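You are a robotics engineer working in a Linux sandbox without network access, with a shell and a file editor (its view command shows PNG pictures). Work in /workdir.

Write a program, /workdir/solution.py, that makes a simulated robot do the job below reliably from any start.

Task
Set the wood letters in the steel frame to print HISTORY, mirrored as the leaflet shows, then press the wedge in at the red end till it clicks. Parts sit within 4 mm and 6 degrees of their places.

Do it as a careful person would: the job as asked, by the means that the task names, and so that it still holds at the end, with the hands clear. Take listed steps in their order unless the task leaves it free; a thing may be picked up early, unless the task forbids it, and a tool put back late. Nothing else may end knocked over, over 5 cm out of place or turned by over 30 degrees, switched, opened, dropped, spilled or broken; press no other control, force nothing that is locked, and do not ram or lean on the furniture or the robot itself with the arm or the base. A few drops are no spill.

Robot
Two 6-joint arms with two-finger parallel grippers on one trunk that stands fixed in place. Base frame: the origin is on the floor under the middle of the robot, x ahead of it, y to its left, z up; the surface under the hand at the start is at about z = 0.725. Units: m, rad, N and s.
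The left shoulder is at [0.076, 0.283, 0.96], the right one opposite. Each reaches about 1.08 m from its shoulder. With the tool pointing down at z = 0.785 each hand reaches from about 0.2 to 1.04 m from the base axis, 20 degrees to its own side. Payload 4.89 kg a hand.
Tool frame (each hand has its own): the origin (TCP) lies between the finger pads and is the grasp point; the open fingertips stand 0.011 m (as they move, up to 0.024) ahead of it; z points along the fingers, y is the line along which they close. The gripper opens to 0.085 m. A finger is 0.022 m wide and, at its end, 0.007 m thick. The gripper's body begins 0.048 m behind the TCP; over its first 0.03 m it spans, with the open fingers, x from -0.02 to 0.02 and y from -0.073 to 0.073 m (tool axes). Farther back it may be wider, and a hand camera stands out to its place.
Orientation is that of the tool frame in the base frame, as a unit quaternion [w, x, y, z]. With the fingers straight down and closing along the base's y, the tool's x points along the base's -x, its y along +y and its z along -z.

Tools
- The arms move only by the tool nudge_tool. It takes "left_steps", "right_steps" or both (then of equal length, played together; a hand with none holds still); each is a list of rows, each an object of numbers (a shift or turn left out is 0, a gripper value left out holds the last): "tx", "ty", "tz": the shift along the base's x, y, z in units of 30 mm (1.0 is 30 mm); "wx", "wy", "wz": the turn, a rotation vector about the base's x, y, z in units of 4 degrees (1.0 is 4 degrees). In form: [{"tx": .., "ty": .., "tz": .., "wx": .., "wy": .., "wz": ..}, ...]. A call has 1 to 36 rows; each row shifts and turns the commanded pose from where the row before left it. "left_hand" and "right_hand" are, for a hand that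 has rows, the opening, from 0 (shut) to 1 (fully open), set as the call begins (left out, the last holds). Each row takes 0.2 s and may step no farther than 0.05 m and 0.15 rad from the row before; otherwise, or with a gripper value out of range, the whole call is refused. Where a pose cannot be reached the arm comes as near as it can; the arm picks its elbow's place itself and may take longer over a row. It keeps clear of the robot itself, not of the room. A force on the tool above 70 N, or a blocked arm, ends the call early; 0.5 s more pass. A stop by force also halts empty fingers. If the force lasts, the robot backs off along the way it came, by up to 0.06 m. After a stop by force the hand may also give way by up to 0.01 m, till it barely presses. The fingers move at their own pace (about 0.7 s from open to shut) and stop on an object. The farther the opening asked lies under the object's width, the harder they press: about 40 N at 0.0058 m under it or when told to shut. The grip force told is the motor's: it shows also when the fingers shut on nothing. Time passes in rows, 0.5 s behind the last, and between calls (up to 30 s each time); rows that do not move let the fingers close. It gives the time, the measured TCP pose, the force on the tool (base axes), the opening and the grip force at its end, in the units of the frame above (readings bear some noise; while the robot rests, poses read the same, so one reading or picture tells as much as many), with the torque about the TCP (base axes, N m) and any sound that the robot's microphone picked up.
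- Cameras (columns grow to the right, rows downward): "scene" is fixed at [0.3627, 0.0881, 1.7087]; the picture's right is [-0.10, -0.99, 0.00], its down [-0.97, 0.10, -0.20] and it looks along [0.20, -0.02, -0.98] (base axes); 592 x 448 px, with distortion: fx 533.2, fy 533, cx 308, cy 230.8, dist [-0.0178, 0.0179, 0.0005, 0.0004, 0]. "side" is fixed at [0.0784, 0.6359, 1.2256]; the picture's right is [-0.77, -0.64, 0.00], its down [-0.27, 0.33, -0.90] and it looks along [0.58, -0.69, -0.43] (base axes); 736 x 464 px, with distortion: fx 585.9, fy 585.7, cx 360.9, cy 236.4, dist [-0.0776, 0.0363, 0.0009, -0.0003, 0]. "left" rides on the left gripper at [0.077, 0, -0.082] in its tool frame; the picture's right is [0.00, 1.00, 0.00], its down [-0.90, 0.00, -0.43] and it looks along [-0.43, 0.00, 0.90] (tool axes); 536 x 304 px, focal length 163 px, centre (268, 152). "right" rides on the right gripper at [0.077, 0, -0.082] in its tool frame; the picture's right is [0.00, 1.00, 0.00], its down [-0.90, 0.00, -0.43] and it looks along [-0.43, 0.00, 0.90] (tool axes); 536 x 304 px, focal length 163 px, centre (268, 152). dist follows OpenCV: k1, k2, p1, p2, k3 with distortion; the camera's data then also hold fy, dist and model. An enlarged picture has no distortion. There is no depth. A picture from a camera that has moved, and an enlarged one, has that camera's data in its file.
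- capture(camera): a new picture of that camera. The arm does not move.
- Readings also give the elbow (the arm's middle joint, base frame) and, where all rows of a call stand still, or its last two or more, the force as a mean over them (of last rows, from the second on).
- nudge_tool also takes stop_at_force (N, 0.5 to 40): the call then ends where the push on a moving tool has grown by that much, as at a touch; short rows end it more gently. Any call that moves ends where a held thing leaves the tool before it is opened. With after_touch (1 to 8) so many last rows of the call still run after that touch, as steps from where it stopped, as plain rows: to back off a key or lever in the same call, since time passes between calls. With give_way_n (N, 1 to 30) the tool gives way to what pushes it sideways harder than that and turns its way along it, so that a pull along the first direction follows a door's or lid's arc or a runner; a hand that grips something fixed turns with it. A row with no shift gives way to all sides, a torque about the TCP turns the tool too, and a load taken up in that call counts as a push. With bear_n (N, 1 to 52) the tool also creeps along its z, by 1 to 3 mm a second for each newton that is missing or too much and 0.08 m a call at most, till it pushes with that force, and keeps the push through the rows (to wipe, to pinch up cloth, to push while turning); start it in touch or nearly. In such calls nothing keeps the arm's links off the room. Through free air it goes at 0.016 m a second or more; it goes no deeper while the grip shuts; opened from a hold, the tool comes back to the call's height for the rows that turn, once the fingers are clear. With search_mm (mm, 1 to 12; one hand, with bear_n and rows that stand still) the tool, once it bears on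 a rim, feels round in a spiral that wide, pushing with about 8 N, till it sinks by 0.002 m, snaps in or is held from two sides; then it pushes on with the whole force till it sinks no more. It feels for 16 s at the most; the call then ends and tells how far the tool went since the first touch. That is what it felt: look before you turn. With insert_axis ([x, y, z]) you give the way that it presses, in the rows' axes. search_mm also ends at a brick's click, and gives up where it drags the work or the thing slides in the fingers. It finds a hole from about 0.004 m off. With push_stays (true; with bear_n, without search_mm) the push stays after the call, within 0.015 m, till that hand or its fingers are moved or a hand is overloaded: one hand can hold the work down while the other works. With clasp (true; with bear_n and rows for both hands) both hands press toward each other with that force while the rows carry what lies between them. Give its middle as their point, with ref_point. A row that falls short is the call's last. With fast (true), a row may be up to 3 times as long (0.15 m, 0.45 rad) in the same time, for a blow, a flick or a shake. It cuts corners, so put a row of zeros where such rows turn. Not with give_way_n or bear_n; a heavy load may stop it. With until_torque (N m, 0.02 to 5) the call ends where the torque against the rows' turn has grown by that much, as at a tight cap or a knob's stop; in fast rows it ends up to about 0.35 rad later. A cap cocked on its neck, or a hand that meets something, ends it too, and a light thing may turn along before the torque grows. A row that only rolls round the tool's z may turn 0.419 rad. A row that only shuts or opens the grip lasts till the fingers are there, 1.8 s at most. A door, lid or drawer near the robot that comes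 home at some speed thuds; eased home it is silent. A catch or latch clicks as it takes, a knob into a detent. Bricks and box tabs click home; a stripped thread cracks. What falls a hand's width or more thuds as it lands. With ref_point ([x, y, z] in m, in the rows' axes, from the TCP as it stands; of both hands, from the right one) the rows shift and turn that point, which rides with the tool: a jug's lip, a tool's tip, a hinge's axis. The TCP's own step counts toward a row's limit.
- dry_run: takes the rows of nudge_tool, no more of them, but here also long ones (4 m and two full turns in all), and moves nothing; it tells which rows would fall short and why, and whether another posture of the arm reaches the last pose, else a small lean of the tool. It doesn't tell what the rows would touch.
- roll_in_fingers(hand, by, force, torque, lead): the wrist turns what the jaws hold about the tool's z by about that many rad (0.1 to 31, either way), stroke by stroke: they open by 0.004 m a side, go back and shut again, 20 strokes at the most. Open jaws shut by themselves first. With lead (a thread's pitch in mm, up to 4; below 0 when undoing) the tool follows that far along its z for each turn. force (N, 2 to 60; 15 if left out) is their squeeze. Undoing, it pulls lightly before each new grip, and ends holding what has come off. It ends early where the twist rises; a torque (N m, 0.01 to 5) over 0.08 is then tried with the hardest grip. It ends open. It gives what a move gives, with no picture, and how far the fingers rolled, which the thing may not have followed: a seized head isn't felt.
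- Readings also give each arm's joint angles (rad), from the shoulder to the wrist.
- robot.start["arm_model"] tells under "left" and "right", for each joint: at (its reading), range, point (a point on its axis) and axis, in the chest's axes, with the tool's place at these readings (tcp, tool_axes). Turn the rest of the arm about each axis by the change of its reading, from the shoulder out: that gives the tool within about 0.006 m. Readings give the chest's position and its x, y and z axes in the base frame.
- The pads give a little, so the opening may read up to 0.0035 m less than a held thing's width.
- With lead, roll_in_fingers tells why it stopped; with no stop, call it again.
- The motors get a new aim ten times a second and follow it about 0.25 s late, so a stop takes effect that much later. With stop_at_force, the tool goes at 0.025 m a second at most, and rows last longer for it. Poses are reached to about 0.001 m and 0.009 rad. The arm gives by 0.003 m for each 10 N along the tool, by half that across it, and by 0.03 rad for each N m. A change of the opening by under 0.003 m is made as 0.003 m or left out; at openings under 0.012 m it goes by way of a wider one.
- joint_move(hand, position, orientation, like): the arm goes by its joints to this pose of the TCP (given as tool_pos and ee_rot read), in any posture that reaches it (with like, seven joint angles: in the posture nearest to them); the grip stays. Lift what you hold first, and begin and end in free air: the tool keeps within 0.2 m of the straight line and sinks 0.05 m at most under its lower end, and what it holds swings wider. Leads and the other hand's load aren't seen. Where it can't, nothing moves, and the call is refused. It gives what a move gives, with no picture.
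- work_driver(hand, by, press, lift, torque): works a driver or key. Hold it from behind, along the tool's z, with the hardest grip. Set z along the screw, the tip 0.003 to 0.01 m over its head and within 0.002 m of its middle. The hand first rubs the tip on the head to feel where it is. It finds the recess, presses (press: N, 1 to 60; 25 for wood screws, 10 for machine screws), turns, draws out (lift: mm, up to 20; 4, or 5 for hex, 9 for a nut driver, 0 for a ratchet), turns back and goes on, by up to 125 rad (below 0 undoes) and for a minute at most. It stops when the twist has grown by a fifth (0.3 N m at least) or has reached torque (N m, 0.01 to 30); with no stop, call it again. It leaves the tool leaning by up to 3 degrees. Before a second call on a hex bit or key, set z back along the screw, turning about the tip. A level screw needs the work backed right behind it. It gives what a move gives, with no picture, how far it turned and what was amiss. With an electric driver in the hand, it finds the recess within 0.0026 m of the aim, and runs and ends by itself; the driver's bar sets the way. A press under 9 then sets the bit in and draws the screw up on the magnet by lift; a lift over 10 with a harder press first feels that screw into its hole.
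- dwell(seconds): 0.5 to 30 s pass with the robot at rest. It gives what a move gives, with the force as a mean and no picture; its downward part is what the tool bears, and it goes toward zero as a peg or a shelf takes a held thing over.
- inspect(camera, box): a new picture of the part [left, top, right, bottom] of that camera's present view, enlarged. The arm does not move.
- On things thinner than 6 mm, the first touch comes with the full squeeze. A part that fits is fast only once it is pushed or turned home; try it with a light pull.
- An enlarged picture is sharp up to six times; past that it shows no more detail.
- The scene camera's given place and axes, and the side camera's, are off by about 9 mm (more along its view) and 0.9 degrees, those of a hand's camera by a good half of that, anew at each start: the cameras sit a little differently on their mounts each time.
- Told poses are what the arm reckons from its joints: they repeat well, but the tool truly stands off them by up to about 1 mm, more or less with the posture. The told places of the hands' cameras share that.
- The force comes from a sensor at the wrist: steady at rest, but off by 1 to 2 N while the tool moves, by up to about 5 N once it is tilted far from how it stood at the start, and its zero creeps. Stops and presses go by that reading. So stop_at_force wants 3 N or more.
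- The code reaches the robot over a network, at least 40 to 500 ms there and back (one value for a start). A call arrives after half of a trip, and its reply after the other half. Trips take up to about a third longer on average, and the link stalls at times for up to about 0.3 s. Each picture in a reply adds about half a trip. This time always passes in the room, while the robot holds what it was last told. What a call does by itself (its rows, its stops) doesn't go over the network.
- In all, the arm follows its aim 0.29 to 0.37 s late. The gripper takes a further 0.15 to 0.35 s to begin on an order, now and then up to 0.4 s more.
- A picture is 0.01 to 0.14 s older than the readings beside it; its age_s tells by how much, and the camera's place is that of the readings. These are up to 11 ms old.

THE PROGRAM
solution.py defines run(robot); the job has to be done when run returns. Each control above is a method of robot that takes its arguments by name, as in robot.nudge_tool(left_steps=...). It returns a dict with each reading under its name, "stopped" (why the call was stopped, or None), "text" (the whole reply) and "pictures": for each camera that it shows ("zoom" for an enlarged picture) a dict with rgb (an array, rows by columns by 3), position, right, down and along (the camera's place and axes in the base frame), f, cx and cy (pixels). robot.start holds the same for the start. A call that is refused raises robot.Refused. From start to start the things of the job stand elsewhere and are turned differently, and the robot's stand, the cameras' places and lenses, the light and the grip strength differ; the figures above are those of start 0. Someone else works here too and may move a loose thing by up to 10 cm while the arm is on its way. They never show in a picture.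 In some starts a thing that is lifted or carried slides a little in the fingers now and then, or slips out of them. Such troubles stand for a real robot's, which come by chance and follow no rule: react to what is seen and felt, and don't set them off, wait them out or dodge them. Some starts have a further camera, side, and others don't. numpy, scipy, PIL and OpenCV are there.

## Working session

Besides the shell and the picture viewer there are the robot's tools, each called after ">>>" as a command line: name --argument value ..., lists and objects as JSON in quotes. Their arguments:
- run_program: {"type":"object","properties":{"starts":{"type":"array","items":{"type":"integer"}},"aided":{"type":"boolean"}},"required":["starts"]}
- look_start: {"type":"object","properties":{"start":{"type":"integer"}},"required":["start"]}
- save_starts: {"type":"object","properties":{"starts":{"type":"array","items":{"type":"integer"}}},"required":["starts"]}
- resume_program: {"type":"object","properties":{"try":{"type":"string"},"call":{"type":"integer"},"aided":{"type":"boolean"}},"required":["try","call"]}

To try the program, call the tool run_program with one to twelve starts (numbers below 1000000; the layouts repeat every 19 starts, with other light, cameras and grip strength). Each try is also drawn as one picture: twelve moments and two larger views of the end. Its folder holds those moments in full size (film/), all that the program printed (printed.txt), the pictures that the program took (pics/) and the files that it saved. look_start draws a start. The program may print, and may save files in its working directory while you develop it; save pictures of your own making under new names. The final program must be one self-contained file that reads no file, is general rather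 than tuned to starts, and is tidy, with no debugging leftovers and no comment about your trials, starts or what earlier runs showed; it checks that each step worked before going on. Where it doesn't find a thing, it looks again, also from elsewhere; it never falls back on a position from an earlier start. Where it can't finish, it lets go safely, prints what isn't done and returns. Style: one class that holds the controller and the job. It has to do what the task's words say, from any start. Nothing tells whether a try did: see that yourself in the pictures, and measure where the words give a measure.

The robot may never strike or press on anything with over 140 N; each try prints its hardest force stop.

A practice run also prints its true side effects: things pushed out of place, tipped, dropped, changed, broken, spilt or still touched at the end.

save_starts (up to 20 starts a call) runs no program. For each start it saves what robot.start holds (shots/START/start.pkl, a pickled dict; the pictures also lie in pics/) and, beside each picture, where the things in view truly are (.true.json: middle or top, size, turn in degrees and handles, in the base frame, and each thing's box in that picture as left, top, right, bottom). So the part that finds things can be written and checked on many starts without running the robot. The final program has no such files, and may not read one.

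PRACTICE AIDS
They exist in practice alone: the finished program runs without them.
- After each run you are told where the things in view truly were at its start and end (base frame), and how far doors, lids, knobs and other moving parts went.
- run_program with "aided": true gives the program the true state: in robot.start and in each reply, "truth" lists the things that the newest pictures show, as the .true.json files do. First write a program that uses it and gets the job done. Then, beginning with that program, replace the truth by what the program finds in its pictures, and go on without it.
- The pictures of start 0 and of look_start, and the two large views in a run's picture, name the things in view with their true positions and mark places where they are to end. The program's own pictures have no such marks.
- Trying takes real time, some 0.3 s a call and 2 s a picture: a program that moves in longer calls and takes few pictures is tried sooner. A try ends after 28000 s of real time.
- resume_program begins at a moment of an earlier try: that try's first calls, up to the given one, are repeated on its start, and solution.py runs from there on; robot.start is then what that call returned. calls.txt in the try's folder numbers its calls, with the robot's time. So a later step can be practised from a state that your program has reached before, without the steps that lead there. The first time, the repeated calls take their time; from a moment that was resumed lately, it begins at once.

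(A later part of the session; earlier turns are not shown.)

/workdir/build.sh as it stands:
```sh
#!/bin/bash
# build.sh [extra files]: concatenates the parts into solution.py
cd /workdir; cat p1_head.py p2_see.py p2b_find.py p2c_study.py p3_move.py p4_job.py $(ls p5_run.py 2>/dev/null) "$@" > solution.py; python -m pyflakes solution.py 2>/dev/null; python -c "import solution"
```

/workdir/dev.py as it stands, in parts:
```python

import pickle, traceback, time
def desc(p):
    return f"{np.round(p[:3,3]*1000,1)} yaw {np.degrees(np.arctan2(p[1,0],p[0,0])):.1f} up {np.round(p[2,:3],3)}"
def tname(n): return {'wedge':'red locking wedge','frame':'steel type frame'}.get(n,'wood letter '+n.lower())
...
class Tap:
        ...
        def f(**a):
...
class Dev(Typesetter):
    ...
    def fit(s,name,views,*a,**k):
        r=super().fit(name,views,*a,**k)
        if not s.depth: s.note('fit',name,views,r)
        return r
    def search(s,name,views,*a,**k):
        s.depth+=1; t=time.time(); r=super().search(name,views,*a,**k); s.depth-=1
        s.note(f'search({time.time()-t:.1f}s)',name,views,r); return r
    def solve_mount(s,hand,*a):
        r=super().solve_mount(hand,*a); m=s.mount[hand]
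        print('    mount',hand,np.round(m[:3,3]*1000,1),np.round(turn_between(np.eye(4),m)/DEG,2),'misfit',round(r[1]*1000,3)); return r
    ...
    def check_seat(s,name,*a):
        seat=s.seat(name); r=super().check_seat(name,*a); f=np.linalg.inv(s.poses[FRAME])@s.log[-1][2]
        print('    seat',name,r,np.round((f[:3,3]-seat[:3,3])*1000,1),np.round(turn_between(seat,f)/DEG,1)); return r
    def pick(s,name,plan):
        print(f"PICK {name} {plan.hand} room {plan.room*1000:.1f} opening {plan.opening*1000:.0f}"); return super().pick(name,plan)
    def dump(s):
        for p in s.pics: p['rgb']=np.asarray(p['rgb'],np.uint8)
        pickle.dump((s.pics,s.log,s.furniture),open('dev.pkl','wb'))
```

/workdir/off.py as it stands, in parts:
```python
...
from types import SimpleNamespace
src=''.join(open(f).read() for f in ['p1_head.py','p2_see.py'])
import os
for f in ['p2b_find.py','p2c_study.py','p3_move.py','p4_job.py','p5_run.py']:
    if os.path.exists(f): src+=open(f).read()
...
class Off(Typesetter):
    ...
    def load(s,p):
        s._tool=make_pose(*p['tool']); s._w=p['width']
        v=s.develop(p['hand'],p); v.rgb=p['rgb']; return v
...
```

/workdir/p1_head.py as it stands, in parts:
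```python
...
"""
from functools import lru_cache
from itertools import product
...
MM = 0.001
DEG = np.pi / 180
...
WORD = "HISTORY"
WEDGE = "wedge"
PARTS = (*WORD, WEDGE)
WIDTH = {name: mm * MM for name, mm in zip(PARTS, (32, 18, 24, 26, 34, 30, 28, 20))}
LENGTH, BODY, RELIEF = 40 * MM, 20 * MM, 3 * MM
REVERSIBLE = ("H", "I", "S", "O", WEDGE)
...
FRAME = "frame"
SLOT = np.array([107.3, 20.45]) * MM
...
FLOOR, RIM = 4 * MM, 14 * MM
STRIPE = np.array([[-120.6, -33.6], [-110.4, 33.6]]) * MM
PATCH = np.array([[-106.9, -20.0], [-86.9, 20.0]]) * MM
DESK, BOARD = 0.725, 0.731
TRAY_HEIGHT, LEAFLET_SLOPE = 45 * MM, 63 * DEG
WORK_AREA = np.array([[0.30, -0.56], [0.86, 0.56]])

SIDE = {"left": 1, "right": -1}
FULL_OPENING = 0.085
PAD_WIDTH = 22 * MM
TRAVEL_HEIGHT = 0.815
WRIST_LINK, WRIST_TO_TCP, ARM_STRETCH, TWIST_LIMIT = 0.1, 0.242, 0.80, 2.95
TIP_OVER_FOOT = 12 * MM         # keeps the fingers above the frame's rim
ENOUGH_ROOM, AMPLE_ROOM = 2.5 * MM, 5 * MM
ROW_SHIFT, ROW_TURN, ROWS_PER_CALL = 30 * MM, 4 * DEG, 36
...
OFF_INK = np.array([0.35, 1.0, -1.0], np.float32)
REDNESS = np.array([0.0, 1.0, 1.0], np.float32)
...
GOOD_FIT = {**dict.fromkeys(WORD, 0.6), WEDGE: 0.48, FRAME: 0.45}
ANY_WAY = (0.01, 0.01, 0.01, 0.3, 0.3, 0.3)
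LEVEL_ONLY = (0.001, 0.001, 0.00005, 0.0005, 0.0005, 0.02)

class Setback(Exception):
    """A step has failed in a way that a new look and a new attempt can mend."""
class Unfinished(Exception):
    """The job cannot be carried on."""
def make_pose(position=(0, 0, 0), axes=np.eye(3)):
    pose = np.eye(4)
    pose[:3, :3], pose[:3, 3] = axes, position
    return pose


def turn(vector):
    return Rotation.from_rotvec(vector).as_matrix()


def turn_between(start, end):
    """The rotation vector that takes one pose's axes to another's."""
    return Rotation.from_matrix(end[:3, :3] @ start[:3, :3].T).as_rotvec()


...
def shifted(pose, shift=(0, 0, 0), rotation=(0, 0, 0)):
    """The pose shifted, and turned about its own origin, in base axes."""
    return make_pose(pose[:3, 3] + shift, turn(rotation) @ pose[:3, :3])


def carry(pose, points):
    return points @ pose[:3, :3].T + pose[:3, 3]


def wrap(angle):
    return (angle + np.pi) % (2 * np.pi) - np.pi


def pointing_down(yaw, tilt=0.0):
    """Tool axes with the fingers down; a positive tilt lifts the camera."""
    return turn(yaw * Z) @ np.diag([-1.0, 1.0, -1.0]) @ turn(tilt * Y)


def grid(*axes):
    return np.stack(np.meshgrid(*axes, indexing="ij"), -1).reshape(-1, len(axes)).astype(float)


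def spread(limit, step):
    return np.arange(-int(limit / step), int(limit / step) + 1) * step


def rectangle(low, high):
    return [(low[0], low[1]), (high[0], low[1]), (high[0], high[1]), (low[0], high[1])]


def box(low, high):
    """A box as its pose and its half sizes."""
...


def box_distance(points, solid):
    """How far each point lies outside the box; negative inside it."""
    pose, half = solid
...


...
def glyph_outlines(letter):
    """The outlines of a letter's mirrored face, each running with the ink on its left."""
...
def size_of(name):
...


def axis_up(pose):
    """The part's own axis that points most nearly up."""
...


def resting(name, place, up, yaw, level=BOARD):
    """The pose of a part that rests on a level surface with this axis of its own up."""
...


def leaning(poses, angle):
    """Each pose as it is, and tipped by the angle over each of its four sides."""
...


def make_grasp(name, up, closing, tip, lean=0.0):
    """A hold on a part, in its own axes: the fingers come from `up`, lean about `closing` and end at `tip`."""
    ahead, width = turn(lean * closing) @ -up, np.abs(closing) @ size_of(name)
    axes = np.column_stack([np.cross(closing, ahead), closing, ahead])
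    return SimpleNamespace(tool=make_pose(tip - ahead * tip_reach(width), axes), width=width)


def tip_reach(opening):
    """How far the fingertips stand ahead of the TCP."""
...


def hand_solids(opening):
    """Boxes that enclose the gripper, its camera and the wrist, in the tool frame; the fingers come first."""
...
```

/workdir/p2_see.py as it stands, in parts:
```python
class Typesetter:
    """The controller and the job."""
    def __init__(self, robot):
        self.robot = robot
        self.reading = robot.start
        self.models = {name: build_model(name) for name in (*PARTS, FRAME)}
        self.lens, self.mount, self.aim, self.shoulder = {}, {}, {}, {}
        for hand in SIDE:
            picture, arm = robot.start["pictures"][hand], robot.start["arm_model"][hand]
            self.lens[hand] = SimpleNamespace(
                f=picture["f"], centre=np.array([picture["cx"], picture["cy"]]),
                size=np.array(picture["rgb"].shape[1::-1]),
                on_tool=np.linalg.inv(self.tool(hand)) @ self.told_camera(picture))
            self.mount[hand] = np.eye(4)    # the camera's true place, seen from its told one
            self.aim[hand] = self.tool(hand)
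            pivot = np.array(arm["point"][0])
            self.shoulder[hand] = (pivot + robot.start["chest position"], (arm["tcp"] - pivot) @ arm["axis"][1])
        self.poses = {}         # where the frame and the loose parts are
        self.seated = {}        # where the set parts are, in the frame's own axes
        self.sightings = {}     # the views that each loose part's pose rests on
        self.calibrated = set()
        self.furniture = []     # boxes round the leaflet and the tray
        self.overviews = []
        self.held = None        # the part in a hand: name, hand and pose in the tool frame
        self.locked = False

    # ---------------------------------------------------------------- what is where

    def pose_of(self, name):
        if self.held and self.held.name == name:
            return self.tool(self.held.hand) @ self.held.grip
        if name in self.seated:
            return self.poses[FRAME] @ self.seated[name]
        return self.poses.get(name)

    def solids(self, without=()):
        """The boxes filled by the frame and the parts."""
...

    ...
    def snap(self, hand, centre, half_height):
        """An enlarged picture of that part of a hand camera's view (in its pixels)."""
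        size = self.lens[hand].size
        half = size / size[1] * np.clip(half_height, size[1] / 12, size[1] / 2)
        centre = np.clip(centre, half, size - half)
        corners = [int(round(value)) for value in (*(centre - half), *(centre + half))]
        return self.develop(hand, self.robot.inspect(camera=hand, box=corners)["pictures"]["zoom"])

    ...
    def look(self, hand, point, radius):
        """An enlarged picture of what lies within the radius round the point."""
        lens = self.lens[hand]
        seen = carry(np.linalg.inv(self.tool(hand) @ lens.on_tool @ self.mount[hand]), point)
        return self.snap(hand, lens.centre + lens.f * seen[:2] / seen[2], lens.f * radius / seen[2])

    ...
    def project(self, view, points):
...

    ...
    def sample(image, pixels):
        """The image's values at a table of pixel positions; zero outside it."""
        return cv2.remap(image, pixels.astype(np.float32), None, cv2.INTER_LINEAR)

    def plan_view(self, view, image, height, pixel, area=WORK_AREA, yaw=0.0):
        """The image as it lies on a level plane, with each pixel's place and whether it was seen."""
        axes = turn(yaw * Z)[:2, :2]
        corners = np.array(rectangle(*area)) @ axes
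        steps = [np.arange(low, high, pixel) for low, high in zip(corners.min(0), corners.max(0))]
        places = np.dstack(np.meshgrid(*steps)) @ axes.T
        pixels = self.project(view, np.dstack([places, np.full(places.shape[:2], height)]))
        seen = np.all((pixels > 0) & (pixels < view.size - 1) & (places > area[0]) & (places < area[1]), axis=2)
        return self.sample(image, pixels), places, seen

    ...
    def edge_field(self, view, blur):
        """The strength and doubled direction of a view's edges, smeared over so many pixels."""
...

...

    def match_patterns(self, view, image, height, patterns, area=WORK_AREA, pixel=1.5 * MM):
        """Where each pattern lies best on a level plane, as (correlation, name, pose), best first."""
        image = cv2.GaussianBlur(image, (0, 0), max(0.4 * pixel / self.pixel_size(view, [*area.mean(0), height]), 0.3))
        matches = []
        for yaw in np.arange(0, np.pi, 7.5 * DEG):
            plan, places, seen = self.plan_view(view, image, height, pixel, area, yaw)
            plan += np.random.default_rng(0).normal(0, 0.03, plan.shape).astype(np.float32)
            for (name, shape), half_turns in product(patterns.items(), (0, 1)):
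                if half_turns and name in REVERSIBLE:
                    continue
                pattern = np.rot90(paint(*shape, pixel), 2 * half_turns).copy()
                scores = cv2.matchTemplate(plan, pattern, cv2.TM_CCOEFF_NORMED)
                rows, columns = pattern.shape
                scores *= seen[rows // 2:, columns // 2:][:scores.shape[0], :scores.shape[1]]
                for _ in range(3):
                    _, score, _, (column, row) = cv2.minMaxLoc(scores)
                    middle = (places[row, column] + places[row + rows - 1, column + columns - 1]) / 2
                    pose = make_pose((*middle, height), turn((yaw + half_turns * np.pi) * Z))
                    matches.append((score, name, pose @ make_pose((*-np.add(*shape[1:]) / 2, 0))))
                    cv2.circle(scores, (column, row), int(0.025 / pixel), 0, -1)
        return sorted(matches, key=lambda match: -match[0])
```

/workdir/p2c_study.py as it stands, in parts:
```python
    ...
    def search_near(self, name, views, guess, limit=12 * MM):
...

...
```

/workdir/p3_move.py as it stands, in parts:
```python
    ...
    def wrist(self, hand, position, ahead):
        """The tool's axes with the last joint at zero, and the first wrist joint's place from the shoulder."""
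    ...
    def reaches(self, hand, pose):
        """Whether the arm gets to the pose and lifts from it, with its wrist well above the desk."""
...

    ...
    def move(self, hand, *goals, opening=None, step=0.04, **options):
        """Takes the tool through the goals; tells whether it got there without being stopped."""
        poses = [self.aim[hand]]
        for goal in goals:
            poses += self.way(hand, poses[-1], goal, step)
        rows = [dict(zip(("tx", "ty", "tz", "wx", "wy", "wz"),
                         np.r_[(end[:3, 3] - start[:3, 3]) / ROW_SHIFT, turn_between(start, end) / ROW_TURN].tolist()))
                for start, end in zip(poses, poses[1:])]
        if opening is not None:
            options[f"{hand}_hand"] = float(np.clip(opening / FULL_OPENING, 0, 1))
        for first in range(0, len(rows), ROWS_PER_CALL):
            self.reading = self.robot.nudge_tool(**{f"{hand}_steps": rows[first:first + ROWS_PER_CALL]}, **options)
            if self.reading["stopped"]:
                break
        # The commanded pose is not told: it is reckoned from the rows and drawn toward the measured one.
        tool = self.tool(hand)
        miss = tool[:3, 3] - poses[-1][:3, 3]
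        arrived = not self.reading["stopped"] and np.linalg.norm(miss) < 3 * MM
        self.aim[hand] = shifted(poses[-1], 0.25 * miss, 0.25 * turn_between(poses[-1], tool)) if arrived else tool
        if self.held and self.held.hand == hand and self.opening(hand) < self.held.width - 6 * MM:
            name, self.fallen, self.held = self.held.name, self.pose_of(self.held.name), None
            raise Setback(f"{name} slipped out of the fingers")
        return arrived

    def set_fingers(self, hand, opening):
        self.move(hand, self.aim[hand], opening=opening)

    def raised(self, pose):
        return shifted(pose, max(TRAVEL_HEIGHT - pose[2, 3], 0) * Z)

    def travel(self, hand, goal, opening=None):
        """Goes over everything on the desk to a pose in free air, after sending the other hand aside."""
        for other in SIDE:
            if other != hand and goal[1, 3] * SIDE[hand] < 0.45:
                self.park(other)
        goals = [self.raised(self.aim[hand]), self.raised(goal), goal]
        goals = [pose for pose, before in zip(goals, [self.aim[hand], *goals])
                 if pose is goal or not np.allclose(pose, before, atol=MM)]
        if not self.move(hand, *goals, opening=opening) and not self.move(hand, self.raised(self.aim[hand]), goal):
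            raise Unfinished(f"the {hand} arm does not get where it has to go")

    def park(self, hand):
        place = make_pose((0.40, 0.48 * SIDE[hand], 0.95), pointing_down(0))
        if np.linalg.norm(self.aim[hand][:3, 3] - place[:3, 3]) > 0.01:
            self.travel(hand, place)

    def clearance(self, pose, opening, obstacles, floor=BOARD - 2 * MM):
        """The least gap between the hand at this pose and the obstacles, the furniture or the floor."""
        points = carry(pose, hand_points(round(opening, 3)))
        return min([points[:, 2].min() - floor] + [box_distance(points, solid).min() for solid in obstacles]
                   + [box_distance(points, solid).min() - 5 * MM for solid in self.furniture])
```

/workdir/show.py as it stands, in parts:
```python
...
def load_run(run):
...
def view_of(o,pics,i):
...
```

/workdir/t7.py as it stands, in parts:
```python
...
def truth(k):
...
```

```bash
cd /workdir; cat > t8.py <<'E'
from t7 import *
data=[]
for s in (1,2,3,7,10,16,17,18):
    P=pickle.load(open(f'runs/010_start{s}/dev.pkl','rb'))[0]; data.append((s,[P[1],P[3]]))
for s in (17,18,4,8,15,14):
    P=pickle.load(open(f'runs/006_start{s}/pics.pkl','rb'))[0]; data.append((s,[P[1],P[3]]))
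for s,P in data:
    o=Off(); V=[o.load(p) for p in P]
    g=np.arange(0.01,0.2,3*MM),spread(0.27,3*MM)
    sheet=grid(*g,[0]).reshape(len(g[0]),len(g[1]),3)
    out=[]
    for bl,sc in ((2,.02),(3,.02)):
        def ag(pl):
            D=[np.tanh(np.diff(cv2.GaussianBlur(o.sample(v.colour,o.project(v,carry(pl,sheet))),(0,0),bl),axis=1)/sc) for v in V]
            return (D[0]*D[1]).mean()
        F=np.arange(.62,.88,3*MM); W=spread(10*DEG,2*DEG)
        S=np.array([[ag(make_pose((f,0,DESK),turn(w*Z)@turn(-LEAFLET_SLOPE*Y))) for w in W] for f in F])
        i,j=np.unravel_index(S.argmax(),S.shape); far=S[np.abs(F-F[i])>.025].max()
        out.append(f'{F[i]:.3f} {W[j]/DEG:.0f} {S.max():.3f}/{far:.3f}')
    print(s,out)
E
python t8.py
```

```text
1 ['0.755 0 0.059/0.052', '0.782 10 0.060/0.056']
2 ['0.728 0 0.069/0.064', '0.755 10 0.075/0.074']
3 ['0.731 0 0.065/0.048', '0.731 0 0.071/0.054']
7 ['0.728 -2 0.066/0.048', '0.725 -2 0.069/0.060']
10 ['0.725 -2 0.063/0.044', '0.725 -2 0.054/0.048']
16 ['0.710 0 0.071/0.065', '0.710 0 0.079/0.071']
17 ['0.719 0 0.075/0.054', '0.719 0 0.074/0.057']
18 ['0.776 -10 0.050/0.049', '0.818 -10 0.056/0.054']
17 ['0.716 2 0.111/0.053', '0.716 2 0.104/0.051']
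18 ['0.752 -2 0.093/0.037', '0.752 0 0.092/0.027']
4 ['0.782 -4 0.126/0.044', '0.782 -4 0.120/0.048']
8 ['0.701 10 0.092/0.036', '0.701 10 0.084/0.035']
15 ['0.761 -2 0.049/0.039', '0.758 -2 0.043/0.042']
14 ['0.776 -2 0.067/0.040', '0.776 -2 0.070/0.044']
```

```bash
cd /workdir; cat > t9.py <<'E'
from t7 import *
for s in (1,2,3,7,10,16,17,18):
    P=pickle.load(open(f'runs/010_start{s}/dev.pkl','rb'))[0]; o=Off(); V=[o.load(p) for p in P]; T=truth(s)
    t=T[tname(FRAME)]; true=make_pose(t['centre'],turn(t['yaw']*DEG*Z))@make_pose((.0074,0,-.007))
    print(s,end=' ')
    for v in V:
        M=o.match_patterns(v,v.colour@REDNESS,BOARD+RIM-3*MM,{FRAME:([rectangle(*STRIPE),rectangle(*PATCH)],(-.131,-.04),(-.065,.04))},area=np.array([[.3,-.56],[.72,.56]]))
        sc,_,p=M[0]; red=np.array([-.105,0,0])
        other=[m[0] for m in M if np.linalg.norm(m[2][:2,3]-p[:2,3])>.06]
        print(f"{sc:.2f}/{max(other):.2f} {np.round((carry(p,red)-carry(true,red))[:2]*1000)} {turn_between(true,p)[2]/DEG:.0f} |",end=' ')
    print()
    if s in (17,):
        for v in V[::2]:
            o.poses={}; 
            for n in PARTS:
                if n!='I': o.poses[n]=make_pose(T[tname(n)]['centre'],turn(T[tname(n)]['yaw']*DEG*Z))
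            o.poses[FRAME]=true; pl,h=box((-0.2, -0.6, -0.4), (0.32, 0.6, 0)); o.furniture=[(make_pose((.716,0,DESK),turn(-LEAFLET_SLOPE*Y))@pl,h),box((.45,-.6,.7),(1,-.335,.77))]
            t0=time.time()
            sh=grid(np.arange(.36,.78,3*MM),spread(.42,3*MM),[0]); 
            sh=sh[np.min([box_distance(sh+(BOARD+.01)*Z,b) for b in o.solids()+o.furniture],0)>8*MM]
            gs=[resting('I',(0,0),up,y,BOARD-3*MM) for up in (X,Y,-Z) for y in np.arange(0,np.pi,12*DEG)]
            p,sc=o.search('I',[v],gs,sh,4*MM,tries=30); print('   lying',desc(p),sc,len(sh),time.time()-t0)
E
python t9.py
```

```text
1 0.92/0.69 [-3.  5.] -0 | 0.91/0.71 [-3.  5.] -0 | 0.80/0.67 [3. 4.] -0 | 0.80/0.68 [2. 2.] -0 | 
2 0.80/0.62 [-6. -3.] 3 | 0.77/0.70 [-7. -4.] 3 | 0.92/0.68 [-7.  1.] 3 | 0.91/0.70 [-9.  0.] 3 | 
3 0.89/0.74 [2. 4.] 3 | 0.89/0.79 [1. 4.] -4 | 0.84/0.69 [2. 7.] -4 | 0.84/0.72 [2. 6.] -4 | 
7 0.91/0.69 [-6.  5.] -4 | 0.90/0.68 [-6.  5.] -4 | 0.83/0.68 [0. 7.] 4 | 0.82/0.70 [0. 5.] 4 | 
10 0.90/0.73 [-1.  9.] -0 | 0.89/0.79 [-3.  9.] -0 | 0.88/0.69 [ -1. -15.] -0 | 0.86/0.71 [ -1. -17.] -0 | 
16 0.94/0.74 [-5. -4.] -3 | 0.93/0.79 [-7. -4.] -3 | 0.89/0.69 [-3.  3.] -3 | 0.86/0.69 [-4.  1.] -3 | 
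17 0.90/0.68 [ 3. -2.] -0 | 0.88/0.81 [ 5. -2.] -0 | 0.82/0.70 [ 3. 10.] -0 | 0.83/0.72 [ 2. 10.] -0 | 
   lying [ 469.4 -147.4  738.2] yaw 85.3 up [ 0.994 -0.109  0.032] 0.7227131003559869 26157 3.4666852951049805
   lying [ 461.1 -150.2  743.8] yaw -15.0 up [1.    0.007 0.014] 0.7739485389007553 26157 3.871697425842285
18 0.86/0.73 [ 3. -7.] -2 | 0.85/0.77 [ 3. -7.] -2 | 0.85/0.73 [-0.  5.] -2 | 0.84/0.75 [-0.  3.] -2 | 
```

```bash
cd /workdir
grep -h heard runs/009_start0/printed.txt | sort | uniq -c
cat > t10.py <<'E'
from show import *
pics,log,_=load_run('009'); o=Off()
first={'H':0,'S':5,'I':12,'Y':13,'T':14,'O':15,'R':16}
for n,i in first.items():
    v=view_of(o,pics,i); L=[l for l in log if l[0]==n and i in l[1]][0]; o.mount=L[4]; o.poses={}
    print(n,end=': ')
    for m in WORD:
        r=[o.search_near(m,[v],L[2]@make_pose(axes=turn(k*np.pi/2*Z)))[1] for k in range(4)]
        if m==n: print(f'[{r[0]:.2f} flip {r[2]:.2f} q {max(r[1],r[3]):.2f}]',end=' ')
        else: print(f'{m}{max(r):.2f}',end=' ')
    top=carry(L[2],grid(spread(WIDTH[n]/2-3*MM,2*MM),spread(17*MM,2*MM),[.01])); c=o.sample(v.colour,o.project(v,top)[None])[0]
    print(' ink',np.round(np.ptp(np.percentile(c@OFF_INK,(10,90))),2),'red',np.round(np.median(c@REDNESS),2))
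E
python t10.py
```

```text
      1      TEXT heard: snap
H: [0.86 flip 0.86 q 0.29] I0.37 S0.34 T0.37 O0.30 R0.52 Y0.38  ink 0.74 red -0.02
S: H0.33 I0.32 [0.83 flip 0.83 q 0.33] T0.35 O0.28 R0.28 Y0.29  ink 0.64 red 0.08
I: H0.25 [0.80 flip 0.80 q 0.22] S0.25 T0.36 O0.20 R0.28 Y0.30  ink 0.56 red 0.07
Y: H0.30 I0.40 S0.27 T0.47 O0.26 R0.35 [0.84 flip 0.42 q 0.32]  ink 0.6 red 0.01
T: H0.31 I0.51 S0.32 [0.83 flip 0.64 q 0.31] O0.28 R0.35 Y0.45  ink 0.6 red -0.06
O: H0.36 I0.35 S0.31 T0.41 [0.83 flip 0.83 q 0.39] R0.37 Y0.35  ink 0.65 red 0.02
R: H0.44 I0.40 S0.32 T0.39 O0.38 [0.83 flip 0.40 q 0.29] Y0.40  ink 0.55 red 0.04
```

```bash
cd /workdir; cat > p2c_study.py <<'E'
    # ---------------------------------------------------------------- close looks

    def nearer_hand(self, point):
        """The hand to look with: the one that holds something has to stay in use."""
        if self.held:
            return self.held.hand
        return min(SIDE, key=lambda hand: np.linalg.norm(self.wrist(hand, point, -Z)[1]))

    def look_from(self, hand, point, radius, twist=0.0, tilt=0.0):
        """Looks at the point from above it, or from as near to that as reach and furniture allow."""
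        axes = self.wrist(hand, point, -Z)[0] @ turn(twist * Z) @ turn(tilt * Y)
        above = self.raised(make_pose(point - 0.08 * axes[:, 2], axes))
        homeward = np.array([0.45, 0.2 * SIDE[hand], above[2, 3] + 0.05]) - above[:3, 3]
        for share in np.linspace(0, 1, 21):
            pose = shifted(above, share * homeward)
            if self.reaches(hand, pose) and self.clearance(pose, FULL_OPENING, []) > AMPLE_ROOM:
                break
        self.travel(hand, pose, opening=None if self.held else FULL_OPENING)
        return self.look(hand, point, radius)

    def search_near(self, name, views, guess, limit=14 * MM):
        """Looks for an upright letter close to the guess, also turned the way in which it is easily mistaken."""
        yaws = grid((0, np.pi / 2 if name in REVERSIBLE else np.pi), spread(5 * DEG, 5 * DEG)).sum(1)
        guesses = leaning([guess @ make_pose(axes=turn(yaw * Z)) for yaw in yaws], 14 * DEG)
        shifts = grid(spread(limit, 1.5 * MM), spread(limit, 1.5 * MM), spread(6 * MM, 6 * MM))
        return self.search(name, views, guesses, shifts, 2 * MM, tries=12)

    def search_widely(self, name, views, point):
        """Looks for a part round the point, lying on any of its faces and perhaps propped up on something."""
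        shifts = grid(spread(36 * MM, 3 * MM), spread(36 * MM, 3 * MM), np.arange(-5, 27, 6) * MM)
        shifts = shifts[self.vacant(np.array([*point[:2], BOARD + BODY / 2]) + shifts, name)]
        flat = [resting(name, point, up, yaw) for up in ((Z, X, Y, -Z) if name in REVERSIBLE else (Z, X, -X, Y, -Y, -Z))
                for yaw in np.arange(0, 2 * np.pi, 12 * DEG)]
        fits = [(None, 0.0)]
        for guesses in (flat, leaning(flat, 18 * DEG), leaning(flat, 36 * DEG)):
            if len(shifts) and max(score for _, score in fits) < GOOD_FIT[name] + 0.08:
                fits.append(self.search(name, views, guesses, shifts, 3 * MM, tries=30))
        return max(fits, key=lambda fit: fit[1])

    def vacant(self, points, name):
        """Which points could be the middle of this part, given everything else."""
        gaps = [box_distance(points, solid) for solid in self.solids((name,)) + self.furniture]
        return np.min([np.ones(len(points)), *gaps], axis=0) > 5 * MM

    def plausible(self, name, views, pose):
        """Whether a part can lie there, and its upper side has the colour and the markings that it should."""
        up = axis_up(pose)
        top = carry(pose, (grid(*[spread(0.35, 0.07)] * 3) * (1 - np.abs(up)) + up / 2) * size_of(name))[None]
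        colours = np.array([self.sample(view.colour, self.project(view, top))[0] for view in views])
        red = np.median(colours @ REDNESS) > 0.35
        blank = np.ptp(np.percentile(colours @ OFF_INK, (10, 90), axis=1), axis=0).min() < 0.35
        return (red == (name == WEDGE) and (red or blank or up[2] > 0) and pose[2, 3] > DESK + 6 * MM
                and self.vacant(pose[None, :3, 3], name)[0])

    def accept(self, name, views, pose, score):
        """Takes a fit for the place of a loose part if the pictures bear it out."""
        if score < GOOD_FIT[name] or not self.plausible(name, views, pose):
            return False
        self.poses[name], self.sightings[name] = pose, views
        return True

    def study(self, name, guess, thorough=True):
        """Measures a part that may lie about there; tells whether it was found."""
        self.poses.pop(name, None)
        point = guess[:3, 3]
        hand = self.nearer_hand(point)
        if name != WEDGE and axis_up(guess)[2] > 0:
            views = [self.look_from(hand, point, 36 * MM)]
            if self.accept(name, views, *self.search_near(name, views, guess)) or not thorough:
                return name in self.poses
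        views = [self.look_from(hand, point, 50 * MM, twist) for twist in spread(120 * DEG, 120 * DEG)]
        return self.accept(name, views, *self.search_widely(name, views, point))

    def study_frame(self, guess):
        """Measures the frame from two sides; tells whether it was found."""
        self.poses.pop(FRAME, None)
        point = guess[:3, 3]
        hand = self.nearer_hand(point)
        across = wrap(2 * self.twist(hand, make_pose(point, guess[:3, :3] @ pointing_down(90 * DEG)))) / 2
        views = [self.look_from(hand, point, 0.1, across - np.copysign(twist, across)) for twist in (0, 150 * DEG)]
        red_end = make_pose((PATCH[0, 0], 0, 0))
        guesses = [guess @ red_end @ make_pose(axes=turn(yaw * Z)) @ np.linalg.inv(red_end) @ make_pose(axes=turn(dip * Y))
                   for yaw in spread(9 * DEG, 1.5 * DEG) for dip in spread(2.5 * DEG, 2.5 * DEG)]
        shifts = grid(spread(16 * MM, 2 * MM), spread(16 * MM, 2 * MM), (-3 * MM, 0))
        pose, score = self.search(FRAME, views, guesses, shifts, 2.5 * MM, tries=8)
        if score >= GOOD_FIT[FRAME]:
            self.poses[FRAME] = pose
        return FRAME in self.poses

    def calibrate(self, hand, name, guess):
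        """Finds how the camera truly sits on the hand, from views all round one letter."""
        sightings, pose = [], guess
        for stance in np.array([(0, 0), (0, 22), (-85, 0), (0, -18), (85, 0)]) * DEG:
            view = self.look_from(hand, pose[:3, 3], 40 * MM, *stance)
            pose, score = self.search_near(name, [view], pose, 24 * MM)
            if score < GOOD_FIT[name]:
                return
            sightings.append((view, pose))
        views = [view for view, _ in sightings]
        pose, misfit = self.solve_mount(hand, name, sightings)
        if misfit < 0.35 * MM and self.accept(name, views[-2:], *self.fit(name, views, pose)):
            self.calibrated.add(hand)
        else:
            self.mount[hand] = np.eye(4)

E
cat > p2d_survey.py <<'E'
    # ---------------------------------------------------------------- searching the desk

    def find_leaflet(self):
        """Finds the sloping plane on which two pictures, taken side by side, look alike."""
        views = []
        for y in (0.10, 0.0):
            self.travel("left", make_pose((0.61, y, 0.98), pointing_down(0, -20 * DEG)))
            views.append(self.snap("left", (0.5, 0.4), 0.4))
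        up_slope, across = np.arange(0.01, 0.2, 3 * MM), spread(0.24, 3 * MM)
        sheet = grid(up_slope, across, [0]).reshape(len(up_slope), -1, 3)

        def likeness(plane):
            pictures = [self.sample(view.colour, self.project(view, carry(plane, sheet))) for view in views]
            first, second = (np.tanh(np.diff(cv2.GaussianBlur(picture, (0, 0), 1), axis=1) / 0.04)
                             for picture in pictures)
            return np.mean(first * second) - 0.25 * np.mean((first - second) ** 2)

        plane = max((make_pose((foot, 0, DESK), turn(yaw * Z) @ turn(-LEAFLET_SLOPE * Y))
                     for foot in np.arange(0.62, 0.9, 3 * MM) for yaw in spread(14 * DEG, 2 * DEG)), key=likeness)
        place, half = box((-0.2, -0.6, -0.4), (0.32, 0.6, 0))
        self.furniture = [(plane @ place, half)]

    def find_tray(self, view):
        """Puts boxes round the blue tray and the paper racks behind it."""
        plan, places, seen = self.plan_view(view, view.colour, DESK, 2 * MM)
        blue = cv2.morphologyEx(np.uint8(seen & (plan[..., 2] - plan[..., 1] > 0.7)), cv2.MORPH_OPEN, np.ones((7, 7)))
        if blue.sum() > 2000:
            labels = cv2.connectedComponents(blue)[1]
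            low, high = np.percentile(places[labels == np.bincount(labels[labels > 0]).argmax()], (0.2, 99.8), axis=0)
            self.furniture[1:] = [box((*low, DESK), (*high, DESK + TRAY_HEIGHT)),
                                  box((high[0], low[1], DESK), (high[0] + 0.3, high[1] + 0.02, DESK + 0.3))]

    def take_overviews(self, x, y):
        self.overviews = {}
        for hand in sorted(SIDE, key=self.parked) if not self.held else [self.held.hand]:
            self.travel(hand, make_pose((x, 0 if self.held else y * SIDE[hand], 1.01), pointing_down(0, 16 * DEG)),
                        opening=None if self.held else FULL_OPENING)
            self.overviews[hand] = self.snap(hand, (0.5, 0.35), 0.35)

    def candidates(self, names):
        """Places in the overviews that look like these things from above, as (name, pose), best first."""
        letters = {name: (glyph_outlines(name), -size_of(name)[:2] / 2, size_of(name)[:2] / 2)
                   for name in names if name in WORD}
        half = size_of(WEDGE)[:2] / 2
        reds = {WEDGE: ([rectangle(-half, half)], -half - 9 * MM, half + 9 * MM),
                FRAME: ([rectangle(*STRIPE), rectangle(*PATCH)], (-0.131, -0.04), (-0.065, 0.04))}
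        reds = {name: shape for name, shape in reds.items() if name in names}
        matches = []
        for view in self.overviews.values():
            matches += self.match_patterns(view, view.colour @ -OFF_INK, BOARD + BODY + RELIEF, letters)
            matches += self.match_patterns(view, view.colour @ REDNESS, BOARD + RIM, reds)
        matches.sort(key=lambda match: -match[0])
        return [(name, shifted(pose, (BOARD + (name != FRAME) * BODY / 2 - pose[2, 3]) * Z))
                for score, name, pose in matches if score > 0.6]

    def lying_candidate(self, name, tried):
        """The place in the overviews that looks most like the letter with its face not up."""
        shifts = grid(*(np.arange(low, high, 3 * MM) for low, high in WORK_AREA.T), [0])
        shifts = shifts[self.vacant(shifts + (BOARD + BODY / 2) * Z, name)]
        for point in tried:
            shifts = shifts[np.linalg.norm(shifts[:, :2] - point[:2], axis=1) > 0.03]
        guesses = [resting(name, (0, 0), up, yaw, (DESK + BOARD) / 2) for up in (X, Y, -Z)
                   for yaw in np.arange(0, np.pi, 12 * DEG)]
        fits = [(*self.search(name, [view], guesses, shifts, 4 * MM, tries=30), view) for view in self.overviews.values()]
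        return max(fits, key=lambda fit: (self.plausible(name, fit[2:], fit[0]), fit[1]))[0]

    def try_candidates(self, names):
        """Looks closely at the likeliest places of each of these things until it is found."""
        tried = {name: [] for name in names}
        for name, pose in self.candidates(names):
            point = carry(pose, PATCH[0, 0] * X + RIM * Z) if name == FRAME else pose[:3, 3]
            if (name not in self.poses and self.vacant(point[None], name)[0] and len(tried[name]) < 2
                    and all(np.linalg.norm(point - other) > 0.02 for other in tried[name])):
                tried[name].append(point)
                if name == FRAME:
                    self.study_frame(pose)
                else:
                    self.study(name, pose, thorough=False)

    def calibrate_hands(self):
        letters = [(name, pose) for name, pose in self.candidates(WORD) if self.vacant(pose[None, :3, 3], name)[0]]
        for hand in sorted(SIDE, key=self.parked):
            within_reach = [(name, pose) for name, pose in letters
                            if np.linalg.norm(self.wrist(hand, pose[:3, 3], -Z)[1]) < ARM_STRETCH - 0.15]
            for name, pose in within_reach[:3]:
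                if hand not in self.calibrated:
                    self.calibrate(hand, name, pose)

    def missing(self, names=(FRAME, *PARTS)):
        return [name for name in names if name not in self.poses and name not in self.seated
                and not (self.held and self.held.name == name)]

    def search_desk(self):
        """Finds whatever has no known place, looking from other places as long as something is left."""
        for attempt, station in enumerate(OVERVIEW_PLACES):
            if not self.missing():
                return
            if attempt > 1:
                self.poses = {name: pose for name, pose in self.poses.items() if name == FRAME or self.held}
            self.take_overviews(*station)
            if len(self.calibrated) < len(SIDE):
                self.find_tray(self.overviews["right"])
                self.calibrate_hands()
                if len(self.calibrated) < len(SIDE):
                    continue
                self.find_tray(self.overviews["right"])
            for names in ((FRAME,), WORD, (WEDGE,)):
                self.try_candidates(self.missing(names))
            for name in self.missing(PARTS):
                tried = []
                while name not in self.poses and len(tried) < 2:
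                    guess = self.lying_candidate(name, tried)
                    tried.append(guess[:3, 3])
                    self.study(name, guess)
        if self.missing():
            raise Unfinished(f"could not find: {', '.join(self.missing())}")

    def free_spots(self, name):
        """Bare places with room round them that both hands reach, the nearest to the part first."""
        spots = grid(np.arange(0.38, 0.7, 0.02), spread(0.24, 0.03), [BOARD])
        patches = spots[:, None] + grid(spread(36 * MM, 3 * MM), spread(36 * MM, 3 * MM), [0])
        bareness = np.max([self.sample(1 - np.linalg.norm(self.edge_field(view, 1), axis=2),
                                       self.project(view, patches)).min(1) for view in self.overviews.values()], axis=0)
        room = np.min([box_distance(spots, solid) for solid in self.solids() + self.furniture], axis=0)
        spots = [spot for spot in spots[(bareness > 0.75) & (room > 0.055)]
                 if all(self.reaches(hand, make_pose(spot + 0.03 * Z, pointing_down(0))) for hand in SIDE)]
        return sorted(spots, key=lambda spot: np.linalg.norm(spot - self.pose_of(name)[:3, 3]))

E
cat > p4_job.py <<'E'
    # ---------------------------------------------------------------- choosing grasps

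    def effort(self, hand, tool):
        return np.linalg.norm(self.wrist(hand, tool[:3, 3], tool[:3, 2])[1]) + 0.03 * abs(self.twist(hand, tool))

    def rank(self, name, options, needed):
        """Plans for the (hand, grasp) pairs that reach the part and leave the fingers room, best first."""
        obstacles, plans = self.solids((name,)) + self.bumps, []
        for hand, grasp in options:
            tool = self.poses[name] @ grasp.tool
            if not self.reaches(hand, tool):
                continue
            shut = self.clearance(tool, grasp.width, obstacles)
            room, margin = max((min(self.clearance(tool, grasp.width + 2 * margin, obstacles), shut, margin), margin)
                               for margin in (7 * MM, 5 * MM, 3 * MM))
            if room >= needed:
                merit = min(room, AMPLE_ROOM) - 2 * MM * self.effort(hand, tool) - grasp.drawback
                plans.append(SimpleNamespace(**vars(grasp), hand=hand, opening=grasp.width + 2 * margin, merit=merit))
        return sorted(plans, key=lambda plan: -plan.merit)

    def seat(self, name, gap=0.0):
        """Where the part belongs, in the frame's axes, with a gap left to the part before it."""
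        index = PARTS.index(name)
        start = min([SLOT[0]] + [self.seated[other][0, 3] - WIDTH[other] / 2
                                 for other in PARTS[:index] if other in self.seated])
        end = max([-SLOT[0]] + [self.seated[other][0, 3] + WIDTH[other] / 2
                                for other in PARTS[index + 1:] if other in self.seated])
        return make_pose((start - min(gap, (start - end - WIDTH[name]) / 2) - WIDTH[name] / 2, 0, FLOOR + BODY / 2))

    def plan_setting(self, name, needed):
        """The best way to take an upright part by its ends and bring it to its seat."""
        if axis_up(self.poses[name])[2] < 1:
            return None
        # The pads keep toward the red end, so that they do not rub on the neighbour.
        aside = min((WIDTH[name] - PAD_WIDTH) / 2 - 2 * MM, 0)
        options = []
        for hand, closing, yaw, higher in product(SIDE, (Y, -Y), (0, np.pi) if name in REVERSIBLE else (0,), (0, 2 * MM)):
            grasp = make_grasp(name, Z, closing, np.array([aside, 0, TIP_OVER_FOOT + higher - BODY / 2]), drawback=higher)
            tool = self.poses[FRAME] @ self.seat(name) @ grasp.tool
            if (all(self.reaches(hand, shifted(tool, side * tool[:3, 0], side * 3 * Z)) for side in (-0.05, 0.05))
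                    and abs(self.twist(hand, tool)) < TWIST_LIMIT - 0.15
                    and self.clearance(tool, LENGTH + 7 * MM, []) > AMPLE_ROOM):
                grasp.tool = make_pose(axes=turn(yaw * Z)) @ grasp.tool
                options.append((hand, grasp))
        return next(iter(self.rank(name, options, needed)), None)

    def choose_resting(self, name, hand, grip, width, up, spots):
        """A pose on a free spot, with this axis up, in which the hand can leave the part."""
        obstacles, inverse_grip = self.solids((name,)), np.linalg.inv(grip)
        poses = [resting(name, spot, up, yaw) for spot in spots[:16] for yaw in np.arange(12) * 30 * DEG]
        for pose in sorted(poses, key=lambda pose: abs(self.twist(hand, pose @ inverse_grip))
                           + 5 * np.linalg.norm(pose[:3, 3] - spots[0])):
            tool = pose @ inverse_grip
            if (self.reaches(hand, tool) and self.clearance(tool, width, [], BOARD) > 1.5 * MM
                    and self.clearance(tool, width + 12 * MM, obstacles, 0) > 10 * MM):
                return pose
        return None

    def plan_laying(self, name, grasps, new_up, needed):
        """The best way to take a part by one of the grasps and lay it on a free spot with this axis up."""
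        spots = self.free_spots(name)
        for plan in self.rank(name, product(SIDE, grasps), needed):
            plan.goal = self.choose_resting(name, plan.hand, plan.grip, plan.width, new_up, spots)
            if plan.goal is not None:
                return plan
        return None

    def plan_turning(self, name, needed):
        """A quarter turn that brings the part's face up, or nearer to that."""
        up = axis_up(self.poses[name])
        if up[2] > 0:
            return None
        new_up = X if up[2] else Z
        axis, half = np.cross(new_up, up), size_of(name) / 2
        grasps = [make_grasp(name, up, sign * axis, up * (np.abs(up) @ half - depth)
                             + new_up * (np.abs(new_up) @ half - new_depth), -sign * lean * DEG,
                             drawback=0.4 * (20 * MM - depth - new_depth))
                  for sign, lean, depth, new_depth in product((1, -1), (22, 30), (9 * MM, 7 * MM, 5 * MM), (7 * MM, 5 * MM))]
        return self.plan_laying(name, grasps, new_up, needed)

    def plan_shifting(self, name, needed):
        """A move to a free spot, with the part the same way up."""
        up, half = axis_up(self.poses[name]), size_of(name) / 2
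        grasps = [make_grasp(name, up, closing, up * (np.abs(up) @ half - depth) + np.cross(up, closing) * aside, lean,
                             drawback=0.1 * abs(aside) + 2 * MM * abs(lean) + 8 * MM - depth + abs(closing[2]) * MM)
                  for closing in (X, -X, Y, -Y, Z, -Z) if not closing @ up for depth in (8 * MM, 6 * MM)
                  for aside, lean in ((0, 0), (8 * MM, 0), (-8 * MM, 0), (0, 20 * DEG), (0, -20 * DEG))]
        return self.plan_laying(name, grasps, up, needed)

    # ---------------------------------------------------------------- handling the parts

    def hovering(self, tool):
        """The pose from which the tool comes straight in along its fingers."""
        return shifted(tool, -tool[:3, 2] * np.clip((TRAVEL_HEIGHT - tool[2, 3]) / -tool[2, 2], 0.03, 0.07))

    def pick(self, name, plan):
        hand, known = plan.hand, self.poses[name]
        self.travel(hand, self.hovering(known @ plan.tool), opening=plan.opening)
        view = self.look(hand, known[:3, 3], 32 * MM)
        pose, score = self.fit(name, [view], known)
        if score < GOOD_FIT[name] - 0.08 or np.linalg.norm(pose[:2, 3] - known[:2, 3]) > 3.5 * MM:
            self.study(name, known, thorough=False)
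            raise Setback(f"{name} is no longer where it was seen")
        self.poses[name] = self.fit(name, [*self.sightings[name], view], known)[0]

        tool = self.poses[name] @ plan.tool
        arrived = self.move(hand, self.hovering(tool), tool, step=5 * MM, stop_at_force=8)
        fingertips = [(self.tool(hand) @ pose, half) for pose, half in hand_solids(plan.opening)[:2]]
        if arrived:
            self.set_fingers(hand, 0)
            if abs(self.opening(hand) - plan.width + 1.5 * MM) < 4 * MM:
                self.held = SimpleNamespace(name=name, hand=hand, width=plan.width, grip=plan.grip)
                self.bumps = []
                del self.poses[name]
                self.move(hand, self.raised(tool), step=15 * MM)
                return
            self.set_fingers(hand, plan.opening)
        self.move(hand, self.hovering(tool), step=15 * MM)
        if self.study(name, known) and np.linalg.norm(self.poses[name][:3, 3] - known[:3, 3]) < 3 * MM:
            self.bumps += fingertips
        raise Setback(f"the fingers did not get hold of {name}")

    def measure_grip(self, view):
        """Finds how the part lies between the pads; tells whether it was seen there."""
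        held, tool = self.held, self.tool(self.held.hand)
        guesses = [shifted(tool @ held.grip, rotation=angle * tool[:3, 1]) for angle in spread(30 * DEG, 6 * DEG)]
        shifts = grid(spread(9 * MM, 1.5 * MM), [0], spread(9 * MM, 1.5 * MM)) @ tool[:3, :3].T
        pose, score = self.search(held.name, [view], guesses, shifts, 2 * MM)
        if score >= GOOD_FIT[held.name] - 0.08:
            held.grip = np.linalg.inv(tool) @ pose
        return score >= GOOD_FIT[held.name] - 0.08

    def release(self, extra):
        """Opens the fingers a little and draws them off; returns the pose in which the part was left."""
        held, pose = self.held, self.pose_of(self.held.name)
        self.held = None
        self.set_fingers(held.hand, held.width + extra)
        self.move(held.hand, self.hovering(self.aim[held.hand]), step=15 * MM)
        return pose

    def lay_down(self, goal=None):
        """Sets the held part down by feel, at the goal or else on any free spot; returns where it was left."""
        held = self.held
        if goal is None:
            goal = self.choose_resting(held.name, held.hand, held.grip, held.width, axis_up(self.pose_of(held.name)),
                                       self.free_spots(held.name))
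        tool = self.aim[held.hand] if goal is None else goal @ np.linalg.inv(held.grip)
        if goal is not None:
            self.travel(held.hand, shifted(tool, 20 * MM * Z))
        drop = (tool @ held.grip)[2, 3] - DESK
        self.move(held.hand, shifted(tool, -drop * Z), step=2.5 * MM, stop_at_force=4)
        return self.release(12 * MM)

    def insert(self):
        """Lowers the held part into the slot, a little way off its neighbour, and slides it up to it."""
        name, hand = self.held.name, self.held.hand
        before = PARTS[max(PARTS.index(name) - 1, 0)]
        for gap in np.array([2, 2.5, 3, 3, 4, 4]) * MM:
            # The camera has to see the held part, the rails and the neighbour all at once.
            frame, seat = self.poses[FRAME], self.seat(name)
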